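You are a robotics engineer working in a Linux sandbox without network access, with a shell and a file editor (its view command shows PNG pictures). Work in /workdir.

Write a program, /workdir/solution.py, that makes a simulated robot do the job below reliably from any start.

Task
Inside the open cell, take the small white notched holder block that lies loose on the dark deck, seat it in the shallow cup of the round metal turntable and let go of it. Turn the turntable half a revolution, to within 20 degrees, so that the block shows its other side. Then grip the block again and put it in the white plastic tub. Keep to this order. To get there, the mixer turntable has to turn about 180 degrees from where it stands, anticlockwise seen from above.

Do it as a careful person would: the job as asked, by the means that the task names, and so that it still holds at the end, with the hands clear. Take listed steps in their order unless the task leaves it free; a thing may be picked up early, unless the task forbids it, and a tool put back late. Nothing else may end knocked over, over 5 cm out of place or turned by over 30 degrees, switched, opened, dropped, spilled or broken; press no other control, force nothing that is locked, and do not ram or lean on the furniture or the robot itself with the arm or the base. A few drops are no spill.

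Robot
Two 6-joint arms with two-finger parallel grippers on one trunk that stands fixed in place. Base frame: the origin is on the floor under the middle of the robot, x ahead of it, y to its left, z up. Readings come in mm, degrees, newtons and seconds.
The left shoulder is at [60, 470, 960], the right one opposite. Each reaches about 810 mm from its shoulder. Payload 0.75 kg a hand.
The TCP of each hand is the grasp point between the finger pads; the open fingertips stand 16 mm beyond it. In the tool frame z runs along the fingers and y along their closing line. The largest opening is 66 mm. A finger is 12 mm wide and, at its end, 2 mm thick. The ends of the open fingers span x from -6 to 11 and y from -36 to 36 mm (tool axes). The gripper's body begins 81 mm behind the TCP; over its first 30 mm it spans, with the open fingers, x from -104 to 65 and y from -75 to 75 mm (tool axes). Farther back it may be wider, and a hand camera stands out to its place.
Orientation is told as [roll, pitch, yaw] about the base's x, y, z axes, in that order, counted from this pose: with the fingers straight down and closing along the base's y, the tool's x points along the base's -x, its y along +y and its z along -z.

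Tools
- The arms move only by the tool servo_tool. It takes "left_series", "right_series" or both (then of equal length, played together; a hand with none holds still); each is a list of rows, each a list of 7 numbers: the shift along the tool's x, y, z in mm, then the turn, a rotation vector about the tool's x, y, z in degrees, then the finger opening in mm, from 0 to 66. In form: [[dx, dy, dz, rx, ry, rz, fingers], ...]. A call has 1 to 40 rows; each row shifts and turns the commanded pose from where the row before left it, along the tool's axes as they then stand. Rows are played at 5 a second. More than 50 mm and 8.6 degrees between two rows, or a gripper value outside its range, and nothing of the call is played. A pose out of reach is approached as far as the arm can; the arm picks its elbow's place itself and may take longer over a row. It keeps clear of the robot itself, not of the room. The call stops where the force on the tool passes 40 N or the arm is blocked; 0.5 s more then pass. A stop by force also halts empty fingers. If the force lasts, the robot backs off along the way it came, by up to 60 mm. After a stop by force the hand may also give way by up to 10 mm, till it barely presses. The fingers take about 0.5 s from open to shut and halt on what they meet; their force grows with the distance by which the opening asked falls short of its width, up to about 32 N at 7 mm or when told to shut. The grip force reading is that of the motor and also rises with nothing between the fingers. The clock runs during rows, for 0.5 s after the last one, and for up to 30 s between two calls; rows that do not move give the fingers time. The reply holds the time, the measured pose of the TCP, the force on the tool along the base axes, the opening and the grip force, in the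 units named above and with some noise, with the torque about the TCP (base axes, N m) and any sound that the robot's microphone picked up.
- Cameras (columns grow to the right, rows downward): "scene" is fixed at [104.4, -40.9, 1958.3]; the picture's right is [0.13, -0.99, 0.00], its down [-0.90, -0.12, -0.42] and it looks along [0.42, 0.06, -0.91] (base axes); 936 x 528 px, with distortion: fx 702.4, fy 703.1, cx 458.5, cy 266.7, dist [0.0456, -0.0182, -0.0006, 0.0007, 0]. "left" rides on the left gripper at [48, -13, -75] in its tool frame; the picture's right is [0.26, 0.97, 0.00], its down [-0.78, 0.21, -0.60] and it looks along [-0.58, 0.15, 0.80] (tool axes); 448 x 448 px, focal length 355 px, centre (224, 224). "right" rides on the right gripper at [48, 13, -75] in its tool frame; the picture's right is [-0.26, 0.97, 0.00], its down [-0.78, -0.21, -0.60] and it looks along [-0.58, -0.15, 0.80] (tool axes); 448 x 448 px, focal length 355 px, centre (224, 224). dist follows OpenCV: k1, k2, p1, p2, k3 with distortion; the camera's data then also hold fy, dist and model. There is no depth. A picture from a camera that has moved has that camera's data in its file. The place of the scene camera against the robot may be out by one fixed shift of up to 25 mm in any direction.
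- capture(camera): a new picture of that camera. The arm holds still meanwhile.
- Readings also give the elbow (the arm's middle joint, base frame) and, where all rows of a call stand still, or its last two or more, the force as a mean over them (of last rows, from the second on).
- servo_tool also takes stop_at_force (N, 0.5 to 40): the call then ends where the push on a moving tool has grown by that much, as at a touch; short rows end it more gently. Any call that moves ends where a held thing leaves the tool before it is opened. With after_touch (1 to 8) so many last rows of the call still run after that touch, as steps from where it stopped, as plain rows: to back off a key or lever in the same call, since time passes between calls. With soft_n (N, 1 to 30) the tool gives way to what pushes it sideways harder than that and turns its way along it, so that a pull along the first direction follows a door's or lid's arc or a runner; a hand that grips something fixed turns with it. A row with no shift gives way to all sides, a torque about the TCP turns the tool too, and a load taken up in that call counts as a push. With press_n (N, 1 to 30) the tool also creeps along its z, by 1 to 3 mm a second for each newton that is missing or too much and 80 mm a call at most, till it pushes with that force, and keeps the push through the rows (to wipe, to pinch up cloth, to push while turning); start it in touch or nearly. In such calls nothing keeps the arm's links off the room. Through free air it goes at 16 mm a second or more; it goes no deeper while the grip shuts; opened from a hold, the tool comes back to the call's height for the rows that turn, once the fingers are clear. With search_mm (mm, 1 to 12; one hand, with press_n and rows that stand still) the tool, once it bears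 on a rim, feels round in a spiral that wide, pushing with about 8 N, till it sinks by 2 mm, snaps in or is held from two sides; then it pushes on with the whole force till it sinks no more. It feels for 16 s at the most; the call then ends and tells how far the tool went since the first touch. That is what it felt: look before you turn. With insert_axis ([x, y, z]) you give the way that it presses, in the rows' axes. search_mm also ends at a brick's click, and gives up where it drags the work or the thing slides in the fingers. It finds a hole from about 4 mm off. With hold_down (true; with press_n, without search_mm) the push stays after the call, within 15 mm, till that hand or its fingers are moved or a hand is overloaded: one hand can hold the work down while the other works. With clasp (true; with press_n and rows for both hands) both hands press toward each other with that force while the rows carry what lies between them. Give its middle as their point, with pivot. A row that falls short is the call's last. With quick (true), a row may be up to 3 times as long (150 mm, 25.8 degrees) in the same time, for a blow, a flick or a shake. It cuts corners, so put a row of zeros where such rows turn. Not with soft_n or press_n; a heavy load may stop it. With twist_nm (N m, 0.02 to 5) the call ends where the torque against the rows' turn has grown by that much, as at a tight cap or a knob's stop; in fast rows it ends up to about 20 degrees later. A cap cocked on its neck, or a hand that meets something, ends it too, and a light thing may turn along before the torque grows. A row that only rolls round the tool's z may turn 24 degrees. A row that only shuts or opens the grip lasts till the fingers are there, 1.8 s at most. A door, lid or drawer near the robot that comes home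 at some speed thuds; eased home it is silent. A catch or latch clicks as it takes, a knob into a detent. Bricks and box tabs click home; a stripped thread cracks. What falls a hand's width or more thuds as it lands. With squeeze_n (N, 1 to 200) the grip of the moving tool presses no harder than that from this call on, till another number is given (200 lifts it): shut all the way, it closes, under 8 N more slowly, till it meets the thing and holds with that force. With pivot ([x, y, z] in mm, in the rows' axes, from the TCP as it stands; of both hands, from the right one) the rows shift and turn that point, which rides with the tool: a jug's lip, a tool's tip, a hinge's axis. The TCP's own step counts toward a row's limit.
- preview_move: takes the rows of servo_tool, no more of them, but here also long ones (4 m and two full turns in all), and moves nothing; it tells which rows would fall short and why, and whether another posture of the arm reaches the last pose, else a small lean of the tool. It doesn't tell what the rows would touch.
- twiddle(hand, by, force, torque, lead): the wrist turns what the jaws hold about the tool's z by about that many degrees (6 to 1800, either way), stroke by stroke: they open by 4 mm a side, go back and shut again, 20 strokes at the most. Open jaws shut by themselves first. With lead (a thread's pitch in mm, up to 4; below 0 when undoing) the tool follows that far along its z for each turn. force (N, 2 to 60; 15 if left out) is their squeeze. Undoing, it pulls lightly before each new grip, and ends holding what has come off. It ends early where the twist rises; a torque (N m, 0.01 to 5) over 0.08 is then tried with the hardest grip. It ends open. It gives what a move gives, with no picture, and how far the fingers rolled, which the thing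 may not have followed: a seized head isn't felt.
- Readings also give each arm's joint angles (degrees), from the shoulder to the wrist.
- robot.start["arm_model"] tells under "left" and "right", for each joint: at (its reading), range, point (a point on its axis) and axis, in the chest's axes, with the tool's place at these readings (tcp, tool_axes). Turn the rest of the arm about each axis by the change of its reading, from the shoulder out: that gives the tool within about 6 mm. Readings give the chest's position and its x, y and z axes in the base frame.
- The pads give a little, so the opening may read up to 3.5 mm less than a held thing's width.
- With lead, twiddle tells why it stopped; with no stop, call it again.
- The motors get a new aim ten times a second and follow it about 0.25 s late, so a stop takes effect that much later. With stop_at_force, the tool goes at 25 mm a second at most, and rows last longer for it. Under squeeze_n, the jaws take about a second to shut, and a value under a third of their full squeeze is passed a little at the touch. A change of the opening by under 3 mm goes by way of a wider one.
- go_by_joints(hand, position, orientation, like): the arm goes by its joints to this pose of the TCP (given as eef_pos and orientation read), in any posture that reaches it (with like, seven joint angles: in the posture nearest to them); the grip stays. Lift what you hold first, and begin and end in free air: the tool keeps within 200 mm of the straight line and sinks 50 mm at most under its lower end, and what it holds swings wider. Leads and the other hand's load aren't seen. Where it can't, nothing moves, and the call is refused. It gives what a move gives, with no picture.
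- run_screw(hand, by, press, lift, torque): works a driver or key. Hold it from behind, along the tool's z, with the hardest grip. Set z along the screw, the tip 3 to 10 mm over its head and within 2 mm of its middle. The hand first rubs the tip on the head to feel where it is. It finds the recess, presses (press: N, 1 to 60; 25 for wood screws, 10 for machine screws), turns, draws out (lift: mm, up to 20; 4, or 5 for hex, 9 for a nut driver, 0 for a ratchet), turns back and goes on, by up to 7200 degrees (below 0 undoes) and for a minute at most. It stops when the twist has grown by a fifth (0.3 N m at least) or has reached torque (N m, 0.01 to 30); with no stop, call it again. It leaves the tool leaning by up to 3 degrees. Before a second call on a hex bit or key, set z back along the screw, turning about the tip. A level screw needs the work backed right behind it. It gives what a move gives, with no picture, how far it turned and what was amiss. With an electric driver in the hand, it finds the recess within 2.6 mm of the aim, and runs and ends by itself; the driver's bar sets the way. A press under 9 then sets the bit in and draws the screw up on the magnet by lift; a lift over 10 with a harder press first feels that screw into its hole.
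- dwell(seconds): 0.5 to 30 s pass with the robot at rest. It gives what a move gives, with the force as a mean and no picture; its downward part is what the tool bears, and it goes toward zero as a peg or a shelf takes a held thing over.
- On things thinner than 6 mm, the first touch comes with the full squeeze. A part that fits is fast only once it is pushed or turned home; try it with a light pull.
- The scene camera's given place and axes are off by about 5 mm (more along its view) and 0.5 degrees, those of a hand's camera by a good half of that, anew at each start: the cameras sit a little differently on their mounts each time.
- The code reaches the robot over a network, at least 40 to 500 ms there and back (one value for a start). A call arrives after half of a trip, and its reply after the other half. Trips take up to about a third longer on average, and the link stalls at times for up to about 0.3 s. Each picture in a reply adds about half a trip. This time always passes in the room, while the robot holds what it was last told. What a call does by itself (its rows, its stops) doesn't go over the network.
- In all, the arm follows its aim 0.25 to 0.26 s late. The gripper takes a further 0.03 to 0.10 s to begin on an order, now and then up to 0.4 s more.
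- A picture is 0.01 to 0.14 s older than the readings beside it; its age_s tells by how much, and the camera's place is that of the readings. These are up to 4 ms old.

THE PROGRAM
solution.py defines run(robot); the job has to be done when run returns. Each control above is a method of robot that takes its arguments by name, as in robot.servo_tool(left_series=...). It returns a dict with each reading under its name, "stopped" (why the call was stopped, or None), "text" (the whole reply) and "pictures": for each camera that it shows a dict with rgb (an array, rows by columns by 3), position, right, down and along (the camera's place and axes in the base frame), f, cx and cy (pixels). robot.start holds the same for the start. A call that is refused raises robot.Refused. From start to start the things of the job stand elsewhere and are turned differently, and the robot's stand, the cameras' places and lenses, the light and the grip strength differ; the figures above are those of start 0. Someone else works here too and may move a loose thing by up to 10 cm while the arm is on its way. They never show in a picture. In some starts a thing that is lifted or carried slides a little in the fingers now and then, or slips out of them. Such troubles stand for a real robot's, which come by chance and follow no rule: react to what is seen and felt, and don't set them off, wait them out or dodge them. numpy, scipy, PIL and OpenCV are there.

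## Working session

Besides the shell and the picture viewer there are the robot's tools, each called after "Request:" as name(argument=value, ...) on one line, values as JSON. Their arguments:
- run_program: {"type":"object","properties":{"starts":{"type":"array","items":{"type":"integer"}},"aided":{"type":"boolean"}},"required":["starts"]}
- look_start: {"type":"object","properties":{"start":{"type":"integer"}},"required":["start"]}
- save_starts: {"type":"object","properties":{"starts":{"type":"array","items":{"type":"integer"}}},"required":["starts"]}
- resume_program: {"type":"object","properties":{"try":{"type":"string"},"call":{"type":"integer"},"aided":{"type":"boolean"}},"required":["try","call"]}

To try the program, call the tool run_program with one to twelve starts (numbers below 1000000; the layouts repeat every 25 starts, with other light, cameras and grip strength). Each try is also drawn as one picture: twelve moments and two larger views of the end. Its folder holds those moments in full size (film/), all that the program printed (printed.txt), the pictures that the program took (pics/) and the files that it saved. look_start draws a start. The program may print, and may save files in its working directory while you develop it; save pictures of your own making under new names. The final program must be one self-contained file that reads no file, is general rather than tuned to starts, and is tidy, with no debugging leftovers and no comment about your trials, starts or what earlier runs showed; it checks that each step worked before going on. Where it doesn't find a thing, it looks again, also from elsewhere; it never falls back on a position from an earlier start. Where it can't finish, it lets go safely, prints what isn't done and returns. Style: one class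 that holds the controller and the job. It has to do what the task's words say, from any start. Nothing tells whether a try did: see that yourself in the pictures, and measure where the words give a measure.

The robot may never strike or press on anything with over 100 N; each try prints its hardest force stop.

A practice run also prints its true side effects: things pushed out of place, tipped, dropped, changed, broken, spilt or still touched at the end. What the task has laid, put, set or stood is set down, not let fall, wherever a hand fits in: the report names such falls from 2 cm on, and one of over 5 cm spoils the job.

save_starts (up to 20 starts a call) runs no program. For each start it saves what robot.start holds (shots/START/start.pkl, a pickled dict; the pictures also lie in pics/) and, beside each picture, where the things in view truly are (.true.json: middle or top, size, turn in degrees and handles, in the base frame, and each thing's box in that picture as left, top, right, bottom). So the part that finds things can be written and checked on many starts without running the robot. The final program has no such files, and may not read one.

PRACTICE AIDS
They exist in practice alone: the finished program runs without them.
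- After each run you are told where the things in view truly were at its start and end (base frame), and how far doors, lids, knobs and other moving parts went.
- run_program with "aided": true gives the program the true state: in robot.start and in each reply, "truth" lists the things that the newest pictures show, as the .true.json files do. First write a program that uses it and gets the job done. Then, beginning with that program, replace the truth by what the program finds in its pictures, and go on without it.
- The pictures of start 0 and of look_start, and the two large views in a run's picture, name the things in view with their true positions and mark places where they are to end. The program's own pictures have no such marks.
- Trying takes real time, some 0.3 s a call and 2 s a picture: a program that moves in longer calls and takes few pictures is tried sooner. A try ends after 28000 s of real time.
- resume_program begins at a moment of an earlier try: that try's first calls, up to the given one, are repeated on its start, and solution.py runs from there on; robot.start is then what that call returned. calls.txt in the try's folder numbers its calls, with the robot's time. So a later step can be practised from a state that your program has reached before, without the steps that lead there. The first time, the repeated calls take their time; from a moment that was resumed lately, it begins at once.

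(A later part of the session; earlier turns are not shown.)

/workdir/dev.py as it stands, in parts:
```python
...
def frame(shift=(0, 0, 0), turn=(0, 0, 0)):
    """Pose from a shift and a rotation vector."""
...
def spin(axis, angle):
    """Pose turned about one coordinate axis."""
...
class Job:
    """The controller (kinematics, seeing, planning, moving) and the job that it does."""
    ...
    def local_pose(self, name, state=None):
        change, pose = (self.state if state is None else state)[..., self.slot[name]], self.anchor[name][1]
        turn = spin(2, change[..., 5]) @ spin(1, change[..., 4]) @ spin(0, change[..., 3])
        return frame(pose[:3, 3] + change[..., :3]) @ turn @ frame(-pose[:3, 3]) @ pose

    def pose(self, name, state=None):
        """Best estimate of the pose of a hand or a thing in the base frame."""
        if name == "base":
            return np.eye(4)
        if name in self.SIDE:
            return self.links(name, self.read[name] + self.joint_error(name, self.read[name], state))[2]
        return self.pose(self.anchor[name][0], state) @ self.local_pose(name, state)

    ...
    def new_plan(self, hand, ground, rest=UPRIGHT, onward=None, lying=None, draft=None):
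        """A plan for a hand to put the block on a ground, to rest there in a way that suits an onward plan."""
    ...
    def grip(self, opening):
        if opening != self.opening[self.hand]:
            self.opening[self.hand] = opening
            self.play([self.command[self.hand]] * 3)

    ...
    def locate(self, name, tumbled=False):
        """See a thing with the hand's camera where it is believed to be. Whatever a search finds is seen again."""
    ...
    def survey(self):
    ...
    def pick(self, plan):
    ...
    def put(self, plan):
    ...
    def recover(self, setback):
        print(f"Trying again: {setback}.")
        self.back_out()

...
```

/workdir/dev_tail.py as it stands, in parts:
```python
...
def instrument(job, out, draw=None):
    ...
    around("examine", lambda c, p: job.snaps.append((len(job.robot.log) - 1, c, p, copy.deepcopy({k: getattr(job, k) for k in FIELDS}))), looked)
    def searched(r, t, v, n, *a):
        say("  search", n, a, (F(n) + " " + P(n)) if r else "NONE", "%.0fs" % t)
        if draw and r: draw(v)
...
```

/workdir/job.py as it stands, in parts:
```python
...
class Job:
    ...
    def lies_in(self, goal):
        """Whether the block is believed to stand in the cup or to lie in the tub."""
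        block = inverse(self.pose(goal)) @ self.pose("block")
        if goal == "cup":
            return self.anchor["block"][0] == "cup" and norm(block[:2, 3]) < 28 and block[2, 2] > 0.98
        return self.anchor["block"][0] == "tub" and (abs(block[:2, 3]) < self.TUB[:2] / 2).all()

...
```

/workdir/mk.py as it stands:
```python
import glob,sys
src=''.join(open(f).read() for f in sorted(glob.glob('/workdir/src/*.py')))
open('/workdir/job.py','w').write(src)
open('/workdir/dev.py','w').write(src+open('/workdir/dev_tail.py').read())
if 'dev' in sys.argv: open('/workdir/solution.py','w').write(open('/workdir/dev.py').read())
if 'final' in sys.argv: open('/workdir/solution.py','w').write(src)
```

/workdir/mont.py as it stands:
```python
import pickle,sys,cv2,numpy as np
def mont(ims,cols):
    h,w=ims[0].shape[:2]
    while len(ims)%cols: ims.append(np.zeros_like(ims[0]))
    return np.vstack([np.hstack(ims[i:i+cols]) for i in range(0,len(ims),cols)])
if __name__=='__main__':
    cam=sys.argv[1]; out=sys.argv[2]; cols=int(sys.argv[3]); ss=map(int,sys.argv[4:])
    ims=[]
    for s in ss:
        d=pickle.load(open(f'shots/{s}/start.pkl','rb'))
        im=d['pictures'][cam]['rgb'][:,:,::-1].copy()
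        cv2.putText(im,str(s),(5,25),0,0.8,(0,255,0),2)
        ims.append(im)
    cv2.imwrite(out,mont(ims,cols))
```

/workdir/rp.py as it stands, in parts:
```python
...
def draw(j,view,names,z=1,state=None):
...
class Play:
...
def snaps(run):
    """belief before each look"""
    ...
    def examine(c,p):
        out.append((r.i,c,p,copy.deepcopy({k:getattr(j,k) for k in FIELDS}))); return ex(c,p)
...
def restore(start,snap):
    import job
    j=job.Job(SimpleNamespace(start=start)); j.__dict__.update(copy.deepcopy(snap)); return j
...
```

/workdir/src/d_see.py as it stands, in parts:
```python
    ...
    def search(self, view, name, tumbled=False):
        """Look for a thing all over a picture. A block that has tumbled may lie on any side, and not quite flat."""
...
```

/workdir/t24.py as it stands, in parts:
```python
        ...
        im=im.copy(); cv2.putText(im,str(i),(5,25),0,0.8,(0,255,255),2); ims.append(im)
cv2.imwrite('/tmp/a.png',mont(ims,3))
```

```bash
cd /workdir && cat > pre_tail2.py <<'E'

_run0 = Job.run
def _side_grasp(self, choice, lying):
    ridge, flip, lean, side_lean, depth = np.moveaxis(choice, -1, 0)[:5]
    across = spin(0, 90)
    down = -(lying @ across)[2, :3]
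    tool = frame(np.multiply.outer(np.where(ridge > 0, 1, -1), (22, 0, 0))) @ across
    tool = tool @ spin(1, np.degrees(np.arctan2(down[0], down[2])) + 60 * lean) @ spin(0, 25 * side_lean**3)
    tool = tool @ spin(2, 180 * (flip > 0)) @ frame(np.multiply.outer(depth, (0, 0, 5.5)) + (-3.7, 0, -13.5))
    return tool, 3 * lean**2 + 25 * abs(side_lean) ** 3 + 6 * (depth - 0.6) ** 2
def _prelude(self):
    self.survey(); self.survey = lambda: None
    for rest in (self.ON_END, self.ON_SIDE):
        if rest is self.ON_SIDE: self.grasp = partial(_side_grasp, self)
        for _ in range(4):
            try:
                if not self.holder:
                    self.grip(self.OPEN); self.locate("block", True)
                    plan = self.new_plan("left", "base", rest); self.pick(plan)
                self.put(plan); break
            except self.Setback as s: self.recover(s)
    del self.grasp
    self.locate("block", True)
    print("lies", self.local_pose("block")[2, :3].round(2), self.pose("block")[:3, 3].round())
def _run(self):
    _prelude(self); _run0(self)
Job.run = _run
E
cat dev.py pre_tail2.py > solution.py
```

```text
(no output)
```

Request:
run_program(starts=[28,39,41])

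```text
start 28: the program ran to its end; ended at 425 s after 150 calls; force stops 0; side effects: none; picture: runs/015_start28/film.png
truly, at the start (base frame, mm): large syringe holder middle [433.0, 266.0, 916.0], turned 75.0 degrees; mixer cup top [542.0, 184.0, 936.0], turned -90.0 degrees; mixer turntable middle [543.0, 184.0, 934.0], turned to -0.0 degrees (shut 0.0, open 360.0); plastic tub middle [450.0, -14.0, 944.0], turned 42.0 degrees; folded wipe middle [462.0, -659.0, 1087.0], its own corners [[424.0, -609.0, 1085.0], [422.0, -611.0, 1086.0], [422.0, -613.0, 1086.0], [425.0, -611.0, 1087.0]], 27% lying open; bottle holder middle [495.0, -662.0, 1270.0], turned -90.0 degrees; loading door middle [314.0, -836.0, 1422.0], turned to 0.0 degrees (shut 0.0, open 100.0); loading door lock middle [329.0, -353.0, 1294.0], turned to 90.0 degrees (shut 0.0, open 90.0); loading door handle middle [297.0, -352.0, 1370.0], turned to 0.0 degrees (shut 0.0, open 90.0)
truly, at the end (base frame, mm): large syringe holder middle [461.0, -8.0, 920.0], turned -47.0 degrees; mixer turntable middle [543.0, 184.0, 934.0], turned to 182.1 degrees (shut 0.0, open 360.0); plastic tub middle [450.0, -14.0, 944.0], turned 42.0 degrees; folded wipe middle [462.0, -659.0, 1087.0], its own corners [[424.0, -609.0, 1085.0], [422.0, -611.0, 1086.0], [422.0, -613.0, 1086.0], [425.0, -611.0, 1087.0]], 27% lying open; bottle holder middle [495.0, -662.0, 1270.0], turned -90.0 degrees; loading door middle [314.0, -836.0, 1422.0], turned to 0.0 degrees (shut 0.0, open 100.0); loading door lock middle [329.0, -353.0, 1294.0], turned to 90.0 degrees (shut 0.0, open 90.0); loading door handle middle [297.0, -352.0, 1370.0], turned to 0.0 degrees (shut 0.0, open 90.0)
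truly, parts that move: mixer turntable turns from 0 (shut) to 360 (open) degrees: -0 at the start, -0.1 to 182.1 on the way, 182.1 at the end; loading door turns from 0 (shut) to 100 (open) degrees: 0 at the start, 0 to 0 on the way, 0 at the end; loading door lock turns from 0 (shut) to 90 (open) degrees: 90 at the start, 90 to 90 on the way, 90 at the end; loading door handle turns from 0 (shut) to 90 (open) degrees: 0 at the start, 0 to 0 on the way, 0 at the end; plunger pusher slides from 0 (shut) to 99 (open) mm: -0 at the start, -0 to -0 on the way, -0 at the end
lies [-0. -1.  0.] [384. 179. 917.]
Done: find the turntable and the tub.
Done: seat the block in the cup.
The turntable has turned by 93 degrees.
The turntable has turned by 182 degrees.
Done: turn the turntable by half a revolution.
Done: put the block in the tub.
t=425 calls=151 cpu=84

start 39: the program ran to its end; ended at 610 s after 185 calls; force stops 0; side effects: none; picture: runs/015_start39/film.png
truly, at the start (base frame, mm): large syringe holder middle [456.0, 357.0, 916.0], turned 126.0 degrees; mixer cup top [592.0, 134.0, 936.0], turned -90.0 degrees; mixer turntable middle [593.0, 134.0, 934.0], turned to -0.0 degrees (shut 0.0, open 360.0); plastic tub middle [501.0, -185.0, 944.0], turned -105.0 degrees; folded wipe middle [512.0, -709.0, 1087.0], its own corners [[474.0, -659.0, 1085.0], [472.0, -661.0, 1086.0], [472.0, -663.0, 1086.0], [475.0, -661.0, 1087.0]], 27% lying open; loading door lock middle [379.0, -403.0, 1294.0], turned to 90.0 degrees (shut 0.0, open 90.0); loading door handle middle [347.0, -402.0, 1370.0], turned to 0.0 degrees (shut 0.0, open 90.0); loading door middle [364.0, -886.0, 1422.0], turned to 0.0 degrees (shut 0.0, open 100.0)
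truly, at the end (base frame, mm): large syringe holder middle [509.0, -195.0, 920.0], turned -15.0 degrees; mixer cup top [592.0, 134.0, 936.0], turned 91.0 degrees; mixer turntable middle [593.0, 134.0, 934.0], turned to 181.7 degrees (shut 0.0, open 360.0); plastic tub middle [501.0, -185.0, 944.0], turned -105.0 degrees; loading door lock middle [379.0, -403.0, 1294.0], turned to 90.0 degrees (shut 0.0, open 90.0); loading door handle middle [347.0, -402.0, 1370.0], turned to 0.0 degrees (shut 0.0, open 90.0)
truly, parts that move: mixer turntable turns from 0 (shut) to 360 (open) degrees: -0 at the start, -0 to 181.7 on the way, 181.7 at the end; loading door lock turns from 0 (shut) to 90 (open) degrees: 90 at the start, 90 to 90 on the way, 90 at the end; loading door handle turns from 0 (shut) to 90 (open) degrees: 0 at the start, 0 to 0 on the way, 0 at the end; loading door turns from 0 (shut) to 100 (open) degrees: 0 at the start, 0 to 0 on the way, 0 at the end
Trying again: the block is not where it was.
lies [-0.  1. -0.] [427. 181. 917.]
Done: find the turntable and the tub.
Done: seat the block in the cup.
The turntable has turned by 94 degrees.
The turntable has turned by 182 degrees.
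Done: turn the turntable by half a revolution.
Done: put the block in the tub.
t=610 calls=186 cpu=136

start 41: the program ran to its end; ended at 406 s after 145 calls; force stops 0; side effects: none; picture: runs/015_start41/film.png
truly, at the start (base frame, mm): large syringe holder middle [425.0, 217.0, 916.0], turned 108.0 degrees; mixer cup top [542.0, 234.0, 936.0], turned -90.0 degrees; mixer turntable middle [543.0, 234.0, 934.0], turned to -0.0 degrees (shut 0.0, open 360.0); plastic tub middle [417.0, -33.0, 944.0], turned -13.0 degrees; folded wipe middle [462.0, -609.0, 1087.0], its own corners [[424.0, -559.0, 1085.0], [422.0, -561.0, 1086.0], [422.0, -563.0, 1086.0], [425.0, -561.0, 1087.0]], 27% lying open; loading door middle [314.0, -786.0, 1422.0], turned to 0.0 degrees (shut 0.0, open 100.0); loading door lock middle [329.0, -303.0, 1294.0], turned to 90.0 degrees (shut 0.0, open 90.0)
truly, at the end (base frame, mm): large syringe holder middle [413.0, -38.0, 920.0], turned 123.0 degrees; mixer cup top [542.0, 234.0, 936.0], turned 87.0 degrees; mixer turntable middle [543.0, 234.0, 934.0], turned to 176.9 degrees (shut 0.0, open 360.0); plastic tub middle [417.0, -33.0, 944.0], turned -13.0 degrees; folded wipe middle [462.0, -609.0, 1087.0], its own corners [[424.0, -559.0, 1085.0], [422.0, -561.0, 1086.0], [422.0, -563.0, 1086.0], [425.0, -561.0, 1087.0]], 27% lying open; loading door middle [314.0, -786.0, 1422.0], turned to 0.0 degrees (shut 0.0, open 100.0); loading door lock middle [329.0, -303.0, 1294.0], turned to 90.0 degrees (shut 0.0, open 90.0)
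truly, parts that move: mixer turntable turns from 0 (shut) to 360 (open) degrees: -0 at the start, -0 to 176.9 on the way, 176.9 at the end; loading door turns from 0 (shut) to 100 (open) degrees: 0 at the start, 0 to 0 on the way, 0 at the end; loading door lock turns from 0 (shut) to 90 (open) degrees: 90 at the start, 90 to 90 on the way, 90 at the end; loading door handle turns from 0 (shut) to 90 (open) degrees: 0 at the start, 0 to 0 on the way, 0 at the end
lies [-0. -1.  0.] [361. 148. 917.]
Done: find the turntable and the tub.
Done: seat the block in the cup.
The turntable has turned by 91 degrees.
The turntable has turned by 176 degrees.
Done: turn the turntable by half a revolution.
Done: put the block in the tub.
t=406 calls=146 cpu=84
```

```bash
cd /workdir && python3 mk.py dev && tail -5 solution.py
```

```text
    except Exception: print(traceback.format_exc()[-700:])
    finally:
        pickle.dump((robot.start, job.snaps), open("snaps.pkl", "wb"))
        pickle.dump([(n, k, {a: b for a, b in r.items() if a != "pictures"}) for n, k, r in rec.log], open("log.pkl", "wb"))
    print("t=%.0f calls=%d cpu=%.0f" % (rec.t, len(rec.log), time.process_time()))
```

Request:
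run_program(starts=[42,43,44,45,49,50,51,52,53,54,55,63])

```text
start 42: the program ran to its end; ended at 382 s after 123 calls; force stops 0; side effects: none; picture: runs/016_start42/film.png
truly, at the start (base frame, mm): large syringe holder middle [472.0, 222.0, 916.0], turned -50.0 degrees; mixer cup top [592.0, 84.0, 936.0], turned -90.0 degrees; mixer turntable middle [593.0, 84.0, 934.0], turned to -0.0 degrees (shut 0.0, open 360.0); plastic tub middle [636.0, -102.0, 944.0], turned -161.0 degrees; loading door lock middle [379.0, -453.0, 1294.0], turned to 90.0 degrees (shut 0.0, open 90.0); loading door handle middle [347.0, -452.0, 1370.0], turned to 0.0 degrees (shut 0.0, open 90.0); folded wipe middle [512.0, -759.0, 1087.0], its own corners [[474.0, -709.0, 1085.0], [472.0, -711.0, 1086.0], [472.0, -713.0, 1086.0], [475.0, -711.0, 1087.0]], 27% lying open; loading door middle [364.0, -936.0, 1422.0], turned to 0.0 degrees (shut 0.0, open 100.0)
truly, at the end (base frame, mm): large syringe holder middle [622.0, -107.0, 933.0], turned -136.0 degrees; mixer cup top [592.0, 84.0, 936.0], turned 94.0 degrees; mixer turntable middle [593.0, 84.0, 934.0], turned to 184.5 degrees (shut 0.0, open 360.0); plastic tub middle [636.0, -102.0, 944.0], turned -161.0 degrees; loading door lock middle [379.0, -453.0, 1294.0], turned to 90.0 degrees (shut 0.0, open 90.0)
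truly, parts that move: mixer turntable turns from 0 (shut) to 360 (open) degrees: -0 at the start, -0 to 184.5 on the way, 184.5 at the end; loading door lock turns from 0 (shut) to 90 (open) degrees: 90 at the start, 90 to 90 on the way, 90 at the end; loading door handle turns from 0 (shut) to 90 (open) degrees: 0 at the start, 0 to 0 on the way, 0 at the end; loading door turns from 0 (shut) to 100 (open) degrees: 0 at the start, 0 to 0 on the way, 0 at the end
Done: find the turntable and the tub.
Trying again: the block is not where it was.
Done: seat the block in the cup.
The turntable has turned by 90 degrees.
The turntable has turned by 182 degrees.
Done: turn the turntable by half a revolution.
in g
    t0 = time.process_time(); r = f(*a, **k)
                                  ~^^^^^^^^^
  File "solution.py", line 1272, in deliver
    if plan.ground == "tub" and self.has_landed_in_tub():
                                ~~~~~~~~~~~~~~~~~~~~~~^^
  File "solution.py", line 1231, in has_landed_in_tub
    elif "block" in view.found or self.search(view, "block", tumbled=True):
                                  ~~~~~~~~~~~^^^^^^^^^^^^^^^^^^^^^^^^^^^^^
  File "solution.py", line 1392, in g
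    if after: after(r, time.process_time() - t0, *a, **k)
              ~~~~~^^^^^^^^^^^^^^^^^^^^^^^^^^^^^^^^^^^^^^
TypeError: instrument.<locals>.searched() got an unexpected keyword argument 'tumbled'

t=381 calls=124 cpu=115

start 43: the program ran to its end; ended at 567 s after 155 calls; force stops 0; side effects: none; picture: runs/016_start43/film.png
truly, at the start (base frame, mm): large syringe holder middle [530.0, 239.0, 916.0], turned -126.0 degrees; mixer cup top [642.0, 134.0, 936.0], turned -90.0 degrees; mixer turntable middle [643.0, 134.0, 934.0], turned to -0.0 degrees (shut 0.0, open 360.0); plastic tub middle [549.0, -188.0, 944.0], turned 6.0 degrees; loading door lock middle [429.0, -403.0, 1294.0], turned to 90.0 degrees (shut 0.0, open 90.0); loading door handle middle [397.0, -402.0, 1370.0], turned to 0.0 degrees (shut 0.0, open 90.0); folded wipe middle [562.0, -709.0, 1087.0], its own corners [[524.0, -659.0, 1085.0], [522.0, -661.0, 1086.0], [522.0, -663.0, 1086.0], [525.0, -661.0, 1087.0]], 27% lying open; loading door middle [414.0, -886.0, 1422.0], turned to 0.0 degrees (shut 0.0, open 100.0)
truly, at the end (base frame, mm): large syringe holder middle [556.0, -181.0, 920.0], turned 82.0 degrees; mixer cup top [642.0, 134.0, 936.0], turned 90.0 degrees; mixer turntable middle [643.0, 134.0, 934.0], turned to 180.3 degrees (shut 0.0, open 360.0); plastic tub middle [549.0, -188.0, 944.0], turned 6.0 degrees; loading door lock middle [429.0, -403.0, 1294.0], turned to 90.0 degrees (shut 0.0, open 90.0); loading door handle middle [397.0, -402.0, 1370.0], turned to 0.0 degrees (shut 0.0, open 90.0)
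truly, parts that move: mixer turntable turns from 0 (shut) to 360 (open) degrees: -0 at the start, -0.2 to 180.5 on the way, 180.3 at the end; loading door lock turns from 0 (shut) to 90 (open) degrees: 90 at the start, 90 to 90 on the way, 90 at the end; loading door handle turns from 0 (shut) to 90 (open) degrees: 0 at the start, 0 to 0 on the way, 0 at the end; loading door turns from 0 (shut) to 100 (open) degrees: 0 at the start, 0 to 0 on the way, 0 at the end
Done: find the turntable and the tub.
Done: seat the block in the cup.
The turntable has turned by 90 degrees.
The turntable has turned by 180 degrees.
Done: turn the turntable by half a revolution.
Trying again: the block is not where it was.
Done: put the block in the tub.
t=567 calls=156 cpu=219

start 44: the program ran to its end; ended at 243 s after 82 calls; force stops 0; side effects: none; picture: runs/016_start44/film.png
truly, at the start (base frame, mm): large syringe holder middle [436.0, 283.0, 916.0], turned -72.0 degrees; mixer cup top [592.0, 184.0, 936.0], turned -90.0 degrees; mixer turntable middle [593.0, 184.0, 934.0], turned to -0.0 degrees (shut 0.0, open 360.0); plastic tub middle [559.0, 15.0, 944.0], turned 98.0 degrees; folded wipe middle [512.0, -659.0, 1087.0], its own corners [[474.0, -609.0, 1085.0], [472.0, -611.0, 1086.0], [472.0, -613.0, 1086.0], [475.0, -611.0, 1087.0]], 27% lying open; loading door lock middle [379.0, -353.0, 1294.0], turned to 90.0 degrees (shut 0.0, open 90.0); loading door middle [364.0, -836.0, 1422.0], turned to 0.0 degrees (shut 0.0, open 100.0); loading door handle middle [347.0, -352.0, 1370.0], turned to 0.0 degrees (shut 0.0, open 90.0)
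truly, at the end (base frame, mm): large syringe holder middle [553.0, 32.0, 933.0], turned -12.0 degrees; mixer cup top [592.0, 184.0, 936.0], turned 86.0 degrees; mixer turntable middle [593.0, 184.0, 934.0], turned to 175.8 degrees (shut 0.0, open 360.0); plastic tub middle [559.0, 15.0, 944.0], turned 98.0 degrees; folded wipe middle [512.0, -659.0, 1087.0], its own corners [[474.0, -609.0, 1085.0], [472.0, -611.0, 1086.0], [472.0, -613.0, 1086.0], [475.0, -611.0, 1087.0]], 27% lying open; loading door lock middle [379.0, -353.0, 1294.0], turned to 90.0 degrees (shut 0.0, open 90.0); loading door middle [364.0, -836.0, 1422.0], turned to 0.0 degrees (shut 0.0, open 100.0); loading door handle middle [347.0, -352.0, 1370.0], turned to 0.0 degrees (shut 0.0, open 90.0)
truly, parts that move: mixer turntable turns from 0 (shut) to 360 (open) degrees: -0 at the start, -2.9 to 175.8 on the way, 175.8 at the end; loading door lock turns from 0 (shut) to 90 (open) degrees: 90 at the start, 90 to 90 on the way, 90 at the end; loading door turns from 0 (shut) to 100 (open) degrees: 0 at the start, 0 to 0 on the way, 0 at the end; loading door handle turns from 0 (shut) to 90 (open) degrees: 0 at the start, 0 to 0 on the way, 0 at the end
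Done: find the turntable and the tub.
Done: seat the block in the cup.
The turntable has turned by 86 degrees.
The turntable has turned by 174 degrees.
Done: turn the turntable by half a revolution.
in g
    t0 = time.process_time(); r = f(*a, **k)
                                  ~^^^^^^^^^
  File "solution.py", line 1272, in deliver
    if plan.ground == "tub" and self.has_landed_in_tub():
                                ~~~~~~~~~~~~~~~~~~~~~~^^
  File "solution.py", line 1231, in has_landed_in_tub
    elif "block" in view.found or self.search(view, "block", tumbled=True):
                                  ~~~~~~~~~~~^^^^^^^^^^^^^^^^^^^^^^^^^^^^^
  File "solution.py", line 1392, in g
    if after: after(r, time.process_time() - t0, *a, **k)
              ~~~~~^^^^^^^^^^^^^^^^^^^^^^^^^^^^^^^^^^^^^^
TypeError: instrument.<locals>.searched() got an unexpected keyword argument 'tumbled'

t=243 calls=83 cpu=87

start 45: the program ran to its end; ended at 373 s after 121 calls; force stops 0; side effects: none; picture: runs/016_start45/film.png
truly, at the start (base frame, mm): large syringe holder middle [452.0, 182.0, 916.0], turned -4.0 degrees; mixer cup top [592.0, 184.0, 936.0], turned -90.0 degrees; mixer turntable middle [593.0, 184.0, 934.0], turned to -0.0 degrees (shut 0.0, open 360.0); plastic tub middle [478.0, -98.0, 944.0], turned -64.0 degrees; folded wipe middle [512.0, -659.0, 1087.0], its own corners [[474.0, -609.0, 1085.0], [472.0, -611.0, 1086.0], [472.0, -613.0, 1086.0], [475.0, -611.0, 1087.0]], 27% lying open; loading door lock middle [379.0, -353.0, 1294.0], turned to 90.0 degrees (shut 0.0, open 90.0); loading door middle [364.0, -836.0, 1422.0], turned to 0.0 degrees (shut 0.0, open 100.0)
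truly, at the end (base frame, mm): large syringe holder middle [484.0, -95.0, 920.0], turned -150.0 degrees; mixer cup top [592.0, 184.0, 936.0], turned 92.0 degrees; mixer turntable middle [593.0, 184.0, 934.0], turned to 182.1 degrees (shut 0.0, open 360.0); plastic tub middle [478.0, -98.0, 944.0], turned -64.0 degrees; loading door lock middle [379.0, -353.0, 1294.0], turned to 90.0 degrees (shut 0.0, open 90.0)
truly, parts that move: mixer turntable turns from 0 (shut) to 360 (open) degrees: -0 at the start, -0 to 182.1 on the way, 182.1 at the end; loading door lock turns from 0 (shut) to 90 (open) degrees: 90 at the start, 90 to 90 on the way, 90 at the end; loading door turns from 0 (shut) to 100 (open) degrees: 0 at the start, 0 to 0 on the way, 0 at the end
Done: find the turntable and the tub.
Done: seat the block in the cup.
The turntable has turned by 91 degrees.
The turntable has turned by 182 degrees.
Done: turn the turntable by half a revolution.
Done: put the block in the tub.
t=373 calls=122 cpu=95

start 49: the program ran to its end; ended at 268 s after 87 calls; force stops 0; side effects: none; picture: runs/016_start49/film.png
truly, at the start (base frame, mm): large syringe holder middle [501.0, 248.0, 916.0], turned 43.0 degrees; mixer cup top [592.0, 184.0, 936.0], turned -90.0 degrees; mixer turntable middle [593.0, 184.0, 934.0], turned to -0.0 degrees (shut 0.0, open 360.0); plastic tub middle [483.0, -48.0, 944.0], turned -138.0 degrees; folded wipe middle [512.0, -659.0, 1087.0], its own corners [[474.0, -609.0, 1085.0], [472.0, -611.0, 1086.0], [472.0, -613.0, 1086.0], [475.0, -611.0, 1087.0]], 27% lying open; loading door lock middle [379.0, -353.0, 1294.0], turned to 90.0 degrees (shut 0.0, open 90.0); loading door middle [364.0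, -836.0, 1422.0], turned to 0.0 degrees (shut 0.0, open 100.0); loading door handle middle [347.0, -352.0, 1370.0], turned to 0.0 degrees (shut 0.0, open 90.0)
truly, at the end (base frame, mm): large syringe holder middle [486.0, -51.0, 920.0], turned 131.0 degrees; mixer cup top [592.0, 184.0, 936.0], turned 91.0 degrees; mixer turntable middle [593.0, 184.0, 934.0], turned to 181.2 degrees (shut 0.0, open 360.0); plastic tub middle [483.0, -48.0, 944.0], turned -138.0 degrees; folded wipe middle [512.0, -659.0, 1087.0], its own corners [[474.0, -609.0, 1085.0], [472.0, -611.0, 1086.0], [472.0, -613.0, 1086.0], [475.0, -611.0, 1087.0]], 27% lying open; loading door lock middle [379.0, -353.0, 1294.0], turned to 90.0 degrees (shut 0.0, open 90.0); loading door middle [364.0, -836.0, 1422.0], turned to 0.0 degrees (shut 0.0, open 100.0); loading door handle middle [347.0, -352.0, 1370.0], turned to 0.0 degrees (shut 0.0, open 90.0)
truly, parts that move: mixer turntable turns from 0 (shut) to 360 (open) degrees: -0 at the start, -0 to 181.2 on the way, 181.2 at the end; loading door lock turns from 0 (shut) to 90 (open) degrees: 90 at the start, 90 to 90 on the way, 90 at the end; loading door turns from 0 (shut) to 100 (open) degrees: 0 at the start, 0 to 0 on the way, 0 at the end; loading door handle turns from 0 (shut) to 90 (open) degrees: 0 at the start, 0 to 0 on the way, 0 at the end
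Done: find the turntable and the tub.
Trying again: the block is not where it was.
Done: seat the block in the cup.
The turntable has turned by 89 degrees.
The turntable has turned by 180 degrees.
Done: turn the turntable by half a revolution.
Done: put the block in the tub.
t=268 calls=88 cpu=81

start 50: the program ran to its end; ended at 396 s after 117 calls; force stops 0; side effects: none; picture: runs/016_start50/film.png
truly, at the start (base frame, mm): large syringe holder middle [501.0, 220.0, 916.0], turned -158.0 degrees; mixer cup top [592.0, 134.0, 936.0], turned -90.0 degrees; mixer turntable middle [593.0, 134.0, 934.0], turned to -0.0 degrees (shut 0.0, open 360.0); plastic tub middle [553.0, -162.0, 944.0], turned -11.0 degrees; folded wipe middle [512.0, -709.0, 1087.0], its own corners [[474.0, -659.0, 1085.0], [472.0, -661.0, 1086.0], [472.0, -663.0, 1086.0], [475.0, -661.0, 1087.0]], 27% lying open; loading door lock middle [379.0, -403.0, 1294.0], turned to 90.0 degrees (shut 0.0, open 90.0); loading door handle middle [347.0, -402.0, 1370.0], turned to 0.0 degrees (shut 0.0, open 90.0); loading door middle [364.0, -886.0, 1422.0], turned to 0.0 degrees (shut 0.0, open 100.0)
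truly, at the end (base frame, mm): large syringe holder middle [545.0, -155.0, 920.0], turned 72.0 degrees; mixer cup top [592.0, 134.0, 936.0], turned 94.0 degrees; mixer turntable middle [593.0, 134.0, 934.0], turned to 184.3 degrees (shut 0.0, open 360.0); plastic tub middle [553.0, -162.0, 944.0], turned -11.0 degrees; loading door lock middle [379.0, -403.0, 1294.0], turned to 90.0 degrees (shut 0.0, open 90.0); loading door handle middle [347.0, -402.0, 1370.0], turned to 0.0 degrees (shut 0.0, open 90.0)
truly, parts that move: mixer turntable turns from 0 (shut) to 360 (open) degrees: -0 at the start, -2.4 to 184.3 on the way, 184.3 at the end; loading door lock turns from 0 (shut) to 90 (open) degrees: 90 at the start, 90 to 90 on the way, 90 at the end; loading door handle turns from 0 (shut) to 90 (open) degrees: 0 at the start, 0 to 0 on the way, 0 at the end; loading door turns from 0 (shut) to 100 (open) degrees: 0 at the start, 0 to 0 on the way, 0 at the end
Done: find the turntable and the tub.
Done: seat the block in the cup.
The turntable has turned by 83 degrees.
The turntable has turned by 184 degrees.
Done: turn the turntable by half a revolution.
Done: put the block in the tub.
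t=396 calls=118 cpu=125

start 51: the program ran to its end; ended at 285 s after 95 calls; force stops 0; side effects: none; picture: runs/016_start51/film.png
truly, at the start (base frame, mm): large syringe holder middle [484.0, 302.0, 916.0], turned 136.0 degrees; mixer cup top [592.0, 184.0, 936.0], turned -90.0 degrees; mixer turntable middle [593.0, 184.0, 934.0], turned to -0.0 degrees (shut 0.0, open 360.0); plastic tub middle [547.0, -6.0, 944.0], turned 62.0 degrees; folded wipe middle [512.0, -659.0, 1087.0], its own corners [[474.0, -609.0, 1085.0], [472.0, -611.0, 1086.0], [472.0, -613.0, 1086.0], [475.0, -611.0, 1087.0]], 27% lying open; loading door lock middle [379.0, -353.0, 1294.0], turned to 90.0 degrees (shut 0.0, open 90.0); loading door middle [364.0, -836.0, 1422.0], turned to 0.0 degrees (shut 0.0, open 100.0); loading door handle middle [347.0, -352.0, 1370.0], turned to 0.0 degrees (shut 0.0, open 90.0)
truly, at the end (base frame, mm): large syringe holder middle [555.0, 1.0, 933.0], turned 156.0 degrees; mixer turntable middle [593.0, 184.0, 934.0], turned to 180.6 degrees (shut 0.0, open 360.0); plastic tub middle [547.0, -6.0, 944.0], turned 62.0 degrees; folded wipe middle [512.0, -659.0, 1087.0], its own corners [[474.0, -609.0, 1085.0], [472.0, -611.0, 1086.0], [472.0, -613.0, 1086.0], [475.0, -611.0, 1087.0]], 27% lying open; loading door lock middle [379.0, -353.0, 1294.0], turned to 90.0 degrees (shut 0.0, open 90.0); loading door middle [364.0, -836.0, 1422.0], turned to 0.0 degrees (shut 0.0, open 100.0); loading door handle middle [347.0, -352.0, 1370.0], turned to 0.0 degrees (shut 0.0, open 90.0)
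truly, parts that move: mixer turntable turns from 0 (shut) to 360 (open) degrees: -0 at the start, -0 to 180.6 on the way, 180.6 at the end; loading door lock turns from 0 (shut) to 90 (open) degrees: 90 at the start, 90 to 90 on the way, 90 at the end; loading door turns from 0 (shut) to 100 (open) degrees: 0 at the start, 0 to 0 on the way, 0 at the end; loading door handle turns from 0 (shut) to 90 (open) degrees: 0 at the start, 0 to 0 on the way, 0 at the end
Done: find the turntable and the tub.
Trying again: the block is not where it was.
Done: seat the block in the cup.
The turntable has turned by 93 degrees.
The turntable has turned by 180 degrees.
Done: turn the turntable by half a revolution.
Done: put the block in the tub.
t=285 calls=96 cpu=85

start 52: the program ran to its end; ended at 359 s after 110 calls; force stops 0; side effects: none; picture: runs/016_start52/film.png
truly, at the start (base frame, mm): large syringe holder middle [437.0, 194.0, 916.0], turned 55.0 degrees; mixer cup top [592.0, 184.0, 936.0], turned -90.0 degrees; mixer turntable middle [593.0, 184.0, 934.0], turned to -0.0 degrees (shut 0.0, open 360.0); plastic tub middle [570.0, -161.0, 944.0], turned 161.0 degrees; folded wipe middle [512.0, -659.0, 1087.0], its own corners [[474.0, -609.0, 1085.0], [472.0, -611.0, 1086.0], [472.0, -613.0, 1086.0], [475.0, -611.0, 1087.0]], 27% lying open; loading door lock middle [379.0, -353.0, 1294.0], turned to 90.0 degrees (shut 0.0, open 90.0); loading door middle [364.0, -836.0, 1422.0], turned to 0.0 degrees (shut 0.0, open 100.0)
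truly, at the end (base frame, mm): large syringe holder middle [595.0, -162.0, 920.0], turned -77.0 degrees; mixer cup top [592.0, 184.0, 936.0], turned 90.0 degrees; mixer turntable middle [593.0, 184.0, 934.0], turned to 179.7 degrees (shut 0.0, open 360.0); plastic tub middle [570.0, -161.0, 944.0], turned 161.0 degrees; loading door lock middle [379.0, -353.0, 1294.0], turned to 90.0 degrees (shut 0.0, open 90.0)
truly, parts that move: mixer turntable turns from 0 (shut) to 360 (open) degrees: -0 at the start, -2.3 to 179.8 on the way, 179.7 at the end; loading door lock turns from 0 (shut) to 90 (open) degrees: 90 at the start, 90 to 90 on the way, 90 at the end; loading door turns from 0 (shut) to 100 (open) degrees: 0 at the start, 0 to 0 on the way, 0 at the end
Done: find the turntable and the tub.
Done: seat the block in the cup.
The turntable has turned by 86 degrees.
The turntable has turned by 180 degrees.
Done: turn the turntable by half a revolution.
Done: put the block in the tub.
t=359 calls=111 cpu=99

start 53: the program ran to its end; ended at 222 s after 79 calls; force stops 0; side effects: none; picture: runs/016_start53/film.png
truly, at the start (base frame, mm): large syringe holder middle [433.0, 266.0, 916.0], turned 75.0 degrees; mixer cup top [542.0, 184.0, 936.0], turned -90.0 degrees; mixer turntable middle [543.0, 184.0, 934.0], turned to -0.0 degrees (shut 0.0, open 360.0); plastic tub middle [450.0, -14.0, 944.0], turned 42.0 degrees; folded wipe middle [462.0, -659.0, 1087.0], its own corners [[424.0, -609.0, 1085.0], [422.0, -611.0, 1086.0], [422.0, -613.0, 1086.0], [425.0, -611.0, 1087.0]], 27% lying open; loading door middle [314.0, -836.0, 1422.0], turned to 0.0 degrees (shut 0.0, open 100.0)
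truly, at the end (base frame, mm): large syringe holder middle [465.0, -11.0, 920.0], turned 135.0 degrees; mixer cup top [542.0, 184.0, 936.0], turned 93.0 degrees; mixer turntable middle [543.0, 184.0, 934.0], turned to 183.6 degrees (shut 0.0, open 360.0); plastic tub middle [450.0, -14.0, 944.0], turned 42.0 degrees; folded wipe middle [462.0, -659.0, 1087.0], its own corners [[424.0, -609.0, 1085.0], [422.0, -611.0, 1086.0], [422.0, -613.0, 1086.0], [425.0, -611.0, 1087.0]], 27% lying open; loading door middle [314.0, -836.0, 1422.0], turned to 0.0 degrees (shut 0.0, open 100.0)
truly, parts that move: mixer turntable turns from 0 (shut) to 360 (open) degrees: -0 at the start, -0 to 183.7 on the way, 183.6 at the end; loading door turns from 0 (shut) to 100 (open) degrees: 0 at the start, 0 to 0 on the way, 0 at the end
Done: find the turntable and the tub.
Done: seat the block in the cup.
The turntable has turned by 93 degrees.
The turntable has turned by 183 degrees.
Done: turn the turntable by half a revolution.
Done: put the block in the tub.
t=222 calls=80 cpu=53

start 54: the program ran to its end; ended at 288 s after 83 calls; force stops 0; side effects: none; picture: runs/016_start54/film.png
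truly, at the start (base frame, mm): large syringe holder middle [376.0, 222.0, 916.0], turned -6.0 degrees; mixer cup top [542.0, 134.0, 936.0], turned -90.0 degrees; mixer turntable middle [543.0, 134.0, 934.0], turned to -0.0 degrees (shut 0.0, open 360.0); plastic tub middle [511.0, -25.0, 944.0], turned 20.0 degrees; folded wipe middle [462.0, -709.0, 1087.0], its own corners [[424.0, -659.0, 1085.0], [422.0, -661.0, 1086.0], [422.0, -663.0, 1086.0], [425.0, -661.0, 1087.0]], 27% lying open; loading door lock middle [329.0, -403.0, 1294.0], turned to 90.0 degrees (shut 0.0, open 90.0); bottle holder middle [495.0, -712.0, 1270.0], turned -90.0 degrees; loading door handle middle [297.0, -402.0, 1370.0], turned to 0.0 degrees (shut 0.0, open 90.0); loading door middle [314.0, -886.0, 1422.0], turned to 0.0 degrees (shut 0.0, open 100.0)
truly, at the end (base frame, mm): large syringe holder middle [510.0, -21.0, 933.0], turned 113.0 degrees; mixer cup top [542.0, 134.0, 936.0], turned 90.0 degrees; mixer turntable middle [543.0, 134.0, 934.0], turned to 179.8 degrees (shut 0.0, open 360.0); plastic tub middle [511.0, -25.0, 944.0], turned 20.0 degrees; folded wipe middle [462.0, -709.0, 1087.0], its own corners [[424.0, -659.0, 1085.0], [422.0, -661.0, 1086.0], [422.0, -663.0, 1086.0], [425.0, -661.0, 1087.0]], 27% lying open; loading door lock middle [329.0, -403.0, 1294.0], turned to 90.0 degrees (shut 0.0, open 90.0); bottle holder middle [495.0, -712.0, 1270.0], turned -90.0 degrees; loading door handle middle [297.0, -402.0, 1370.0], turned to 0.0 degrees (shut 0.0, open 90.0); loading door middle [314.0, -886.0, 1422.0], turned to 0.0 degrees (shut 0.0, open 100.0)
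truly, parts that move: mixer turntable turns from 0 (shut) to 360 (open) degrees: -0 at the start, -1.4 to 179.8 on the way, 179.8 at the end; loading door lock turns from 0 (shut) to 90 (open) degrees: 90 at the start, 90 to 90 on the way, 90 at the end; loading door handle turns from 0 (shut) to 90 (open) degrees: 0 at the start, 0 to 0 on the way, 0 at the end; loading door turns from 0 (shut) to 100 (open) degrees: 0 at the start, 0 to 0 on the way, 0 at the end
Done: find the turntable and the tub.
Done: seat the block in the cup.
The turntable has turned by 86 degrees.
The turntable has turned by 179 degrees.
Done: turn the turntable by half a revolution.
Done: put the block in the tub.
t=288 calls=84 cpu=64

start 55: the program ran to its end; ended at 245 s after 82 calls; force stops 0; side effects: none; picture: runs/016_start55/film.png
truly, at the start (base frame, mm): large syringe holder middle [488.0, 234.0, 916.0], turned 173.0 degrees; mixer cup top [592.0, 184.0, 936.0], turned -90.0 degrees; mixer turntable middle [593.0, 184.0, 934.0], turned to -0.0 degrees (shut 0.0, open 360.0); plastic tub middle [456.0, -25.0, 944.0], turned 58.0 degrees; folded wipe middle [512.0, -659.0, 1087.0], its own corners [[474.0, -609.0, 1085.0], [472.0, -611.0, 1086.0], [472.0, -613.0, 1086.0], [475.0, -611.0, 1087.0]], 27% lying open; loading door lock middle [379.0, -353.0, 1294.0], turned to 90.0 degrees (shut 0.0, open 90.0); loading door middle [364.0, -836.0, 1422.0], turned to 0.0 degrees (shut 0.0, open 100.0)
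truly, at the end (base frame, mm): large syringe holder middle [473.0, -18.0, 920.0], turned 149.0 degrees; mixer cup top [592.0, 184.0, 936.0], turned 88.0 degrees; mixer turntable middle [593.0, 184.0, 934.0], turned to 178.6 degrees (shut 0.0, open 360.0); plastic tub middle [457.0, -25.0, 944.0], turned 58.0 degrees; folded wipe middle [512.0, -659.0, 1087.0], its own corners [[474.0, -609.0, 1085.0], [472.0, -611.0, 1086.0], [472.0, -613.0, 1086.0], [475.0, -611.0, 1087.0]], 27% lying open; loading door lock middle [379.0, -353.0, 1294.0], turned to 90.0 degrees (shut 0.0, open 90.0); loading door middle [364.0, -836.0, 1422.0], turned to 0.0 degrees (shut 0.0, open 100.0)
truly, parts that move: mixer turntable turns from 0 (shut) to 360 (open) degrees: -0 at the start, -0 to 178.6 on the way, 178.6 at the end; loading door lock turns from 0 (shut) to 90 (open) degrees: 90 at the start, 90 to 90 on the way, 90 at the end; loading door turns from 0 (shut) to 100 (open) degrees: 0 at the start, 0 to 0 on the way, 0 at the end
Done: find the turntable and the tub.
Done: seat the block in the cup.
The turntable has turned by 90 degrees.
The turntable has turned by 176 degrees.
Done: turn the turntable by half a revolution.
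Done: put the block in the tub.
t=245 calls=83 cpu=64

start 63: the program ran to its end; ended at 342 s after 118 calls; force stops 0; side effects: none; picture: runs/016_start63/film.png
truly, at the start (base frame, mm): large syringe holder middle [419.0, 203.0, 916.0], turned 59.0 degrees; mixer cup top [592.0, 184.0, 936.0], turned -90.0 degrees; mixer turntable middle [593.0, 184.0, 934.0], turned to -0.0 degrees (shut 0.0, open 360.0); plastic tub middle [703.0, -120.0, 944.0], turned -68.0 degrees; folded wipe middle [512.0, -659.0, 1087.0], its own corners [[474.0, -609.0, 1085.0], [472.0, -611.0, 1086.0], [472.0, -613.0, 1086.0], [475.0, -611.0, 1087.0]], 27% lying open; loading door lock middle [379.0, -353.0, 1294.0], turned to 90.0 degrees (shut 0.0, open 90.0); loading door middle [364.0, -836.0, 1422.0], turned to 0.0 degrees (shut 0.0, open 100.0); loading door handle middle [347.0, -352.0, 1370.0], turned to 0.0 degrees (shut 0.0, open 90.0)
truly, at the end (base frame, mm): large syringe holder middle [669.0, -86.0, 933.0], turned -155.0 degrees; mixer cup top [592.0, 184.0, 936.0], turned 91.0 degrees; mixer turntable middle [593.0, 184.0, 934.0], turned to 181.5 degrees (shut 0.0, open 360.0); plastic tub middle [702.0, -119.0, 944.0], turned -68.0 degrees; loading door lock middle [379.0, -353.0, 1294.0], turned to 90.0 degrees (shut 0.0, open 90.0); loading door handle middle [347.0, -352.0, 1370.0], turned to 0.0 degrees (shut 0.0, open 90.0)
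truly, parts that move: mixer turntable turns from 0 (shut) to 360 (open) degrees: -0 at the start, -0.3 to 181.5 on the way, 181.5 at the end; loading door lock turns from 0 (shut) to 90 (open) degrees: 90 at the start, 90 to 90 on the way, 90 at the end; loading door turns from 0 (shut) to 100 (open) degrees: 0 at the start, 0 to 0 on the way, 0 at the end; loading door handle turns from 0 (shut) to 90 (open) degrees: 0 at the start, 0 to 0 on the way, 0 at the end
Done: find the turntable and the tub.
Done: seat the block in the cup.
The turntable has turned by 91 degrees.
The turntable has turned by 181 degrees.
Done: turn the turntable by half a revolution.
Trying again: the block is not where it was.
Done: put the block in the tub.
t=342 calls=119 cpu=89
```

```bash
cd /workdir && sed -i 's/def searched(r, t, v, n, \*a):/def searched(r, t, v, n, *a, **k):/' dev_tail.py && python3 mk.py dev && cat > t28.py <<'E'
from rp import *
import time
ims=[]
for run in ('016_start42','016_start44','016_start63','016_start54'):
    start,S=snaps(run); i,c,p,snap=S[-1]
    j=restore(start,snap); v=j.examine(c,p); f=sorted(v.found); t=time.time()
    r='block' in v.found or j.search(v,'block',True)
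    print(run,i,c,f,r,j.anchor['block'][0],j.local_pose('block')[:3,3].round(),j.lies_in('tub'),round(time.time()-t))
    im=cv2.resize(draw(j,v,sorted(j.seen)),(448,448)); cv2.putText(im,run,(5,25),0,0.8,(0,255,255),2); ims.append(im)
cv2.imwrite('/tmp/a.png',mont(ims,4))
E
python3 t28.py && echo ok; grep -v "grip\|plan_put\|drive" runs/016_start43/log.txt | sed -n '/DELIVER tub/,$p' | grep -v "look.*missed \[\]" | cut -c1-170
```

```text
016_start42 123 right ['cup', 'tub'] True tub [-15.   2.  28.] True 13
016_start44 82 left ['cup', 'tub'] True tub [17.  4. 28.] True 16
016_start63 117 right ['block', 'tub'] True tub [43. 19. 32.] True 0
016_start54 82 left ['block', 'cup', 'tub'] True tub [ 1.  5. 32.] True 0
ok
  178 #60 DELIVER tub
  178 #60 LOCATE block False
  181 #62   plan_transfer ('left', 'tub', array([0., 0., 1.]), '') cost 262.6 [ 63  40  50  -1  52 -86 -82 100  -3  76 -65 -89  84] 10s
  181 #62   plan_transfer ('right', 'tub', array([0., 0., 1.]), '') cost 1029.6 [-64 -74  23 100 -50  67  26  -9 -39 -37  72 -62  93] 10s
  181 #62   plan_transfer ('left', 'tub', array([0., 0., 1.]), 'lying') cost 248.6 [  70  100   93    9   31  100 -100  100   -3   80  -70  -81   37] 7s
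  181 #62   plan_transfer ('right', 'tub', array([0., 0., 1.]), 'lying') cost 5.1 [ 93  68 -13   1  42 100  19   4  63 -36 -27 -93 100] 6s
  181 #62   plan_transfer ('left', 'base', array([0., 0., 1.]), '') cost 15.9 [  94  -46   57    0   55  100 -100  -77   65   48  -75  -78  100] 9s
  181 #62 PICK ('left', 'base', 16)
  181 #62   plan_transfer ('left', 'base', array([0., 0., 1.]), '') cost 15.9 [  94  -46   57    0   55  100 -100  -77   65   48  -75  -78  100] 1s
  215 #64   plan_transfer ('left', 'base', array([0., 0., 1.]), '') cost 15.9 [  94  -46   57    0   55  100 -100  -77   65   48  -75  -78  100] 1s
  229 #71 PUT ('left', 'base', 16)
  249 #80 LOCATE block True
  252 #82   plan_transfer ('left', 'tub', array([0., 0., 1.]), '') cost 173.6 [ 13 100  77  42 -22  44 -62  71  95 100 -44  27 -69] 10s
  252 #82   plan_transfer ('right', 'tub', array([0., 0., 1.]), '') cost 12.5 [ 86  46  -6  61  51  98  23  15  59 -34 -11 -66  99] 10s
  252 #82   plan_transfer ('right', 'tub', array([0., 0., 1.]), '') cost 16.9 [ 94  67 -12   2  43 100  18   4  63 -36 -26 -92 100] 1s
  252 #82 USE right
  252 #82 PARK
  280 #83 LOCATE tub
  296 #87 LOCATE block True
  300 #89 PICK ('right', 'tub', 12)
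  300 #89   plan_transfer ('right', 'tub', array([0., 0., 1.]), '') cost 12.2 [ 86  46  -6  61  51  98  23  15  59 -34 -11 -66  99] 1s
  304 #91   plan_transfer ('right', 'tub', array([0., 0., 1.]), '') cost 12.3 [ 86  46  -6  61  51  98  23  15  59 -34 -11 -66  99] 1s
  309 #93   look right | tub 0.68/0.1/10 |  missed ['block']
  309 #93 RECOVER the block is not where it was
  313 #94 LOCATE block True
  316 #96   look right | tub 0.95/0.5/1 |  missed ['block']
  316 #96   search block (True,) NONE 11s
  316 #97   search block (True,) block 0.95/1.0/15 block@base [558.4 -77.7 927.1] yaw -44 tilt 116 28s
  359 #99   look right | cup 1.00/0.2/7 tub 0.97/0.5/1 |  missed ['block']
  359 #99   search block (True,) block 0.90/1.0/2 block@base [562.4 -75.6 913.4] yaw 113 tilt 1 13s
  374 #101   plan_transfer ('left', 'tub', array([0., 0., 1.]), '') cost 252.9 [  20   44   88   13   19   65 -100  100   -3   74  -66  -68   43] 7s
  374 #101   plan_transfer ('right', 'tub', array([0., 0., 1.]), '') cost 267.7 [  96  -53   17   98 -100   94   14    3  -42  -25  -15  -62   30] 7s
  374 #101   plan_transfer ('left', 'tub', array([0., 0., 1.]), 'lying') cost 248.1 [-88 -77 -95  28  23  45 -99 100  -4  86 -78 -74 100] 4s
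  374 #101   plan_transfer ('right', 'tub', array([0., 0., 1.]), 'lying') cost 4.4 [-10 -45  15   1  56 -30   5  13  64 -41 -47 -72 100] 5s
  374 #101   plan_transfer ('right', 'base', array([0., 0., 1.]), '') cost 280.5 [  85   90   18   97 -100  100  -99  -36  -95   77  -28  -70 -100] 7s
  374 #101   plan_transfer ('left', 'base', array([0., 0., 1.]), '') cost 22.4 [   4   19   88    1   47  100 -100  -55   83   47  -83  -75   27] 7s
  374 #101 USE left
  374 #101 PARK
  411 #102 LOCATE tub
  418 #104 LOCATE block True
  422 #106 PICK ('left', 'base', 22)
  422 #106   plan_transfer ('left', 'base', array([0., 0., 1.]), '') cost 22.4 [   4   19   88    1   47  100 -100  -55   83   47  -83  -75   27] 1s
  430 #108   plan_transfer ('left', 'base', array([0., 0., 1.]), '') cost 22.0 [   4   19   88    1   47  100 -100  -55   83   47  -83  -75   27] 1s
  446 #115 PUT ('left', 'base', 22)
  469 #124 LOCATE block True
  475 #126   plan_transfer ('left', 'tub', array([0., 0., 1.]), '') cost 251.8 [ 76  48  84  -7  12 -61 -98  99  -2  75 -66 -88  55] 7s
  475 #126   plan_transfer ('right', 'tub', array([0., 0., 1.]), '') cost 15.2 [ 51  56  40  56  56 100  11  31 -31 -37 -53 -92  77] 9s
  475 #126   plan_transfer ('right', 'tub', array([0., 0., 1.]), '') cost 23.2 [-14 -43  66   6  52 -23  -2  16  73 -38 -58 -69 100] 1s
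  475 #126 USE right
  475 #126 PARK
  499 #127 LOCATE tub
  505 #129 LOCATE block True
  509 #131 PICK ('right', 'tub', 15)
  509 #131   plan_transfer ('right', 'tub', array([0., 0., 1.]), '') cost 15.3 [ 51  56  40  56  56 100  11  31 -31 -37 -53 -92  77] 1s
  514 #133   plan_transfer ('right', 'tub', array([0., 0., 1.]), '') cost 15.0 [ 51  56  40  56  56 100  11  31 -31 -37 -53 -92  77] 1s
  534 #144 PUT ('right', 'tub', 15)
  560 #154 PARK
```

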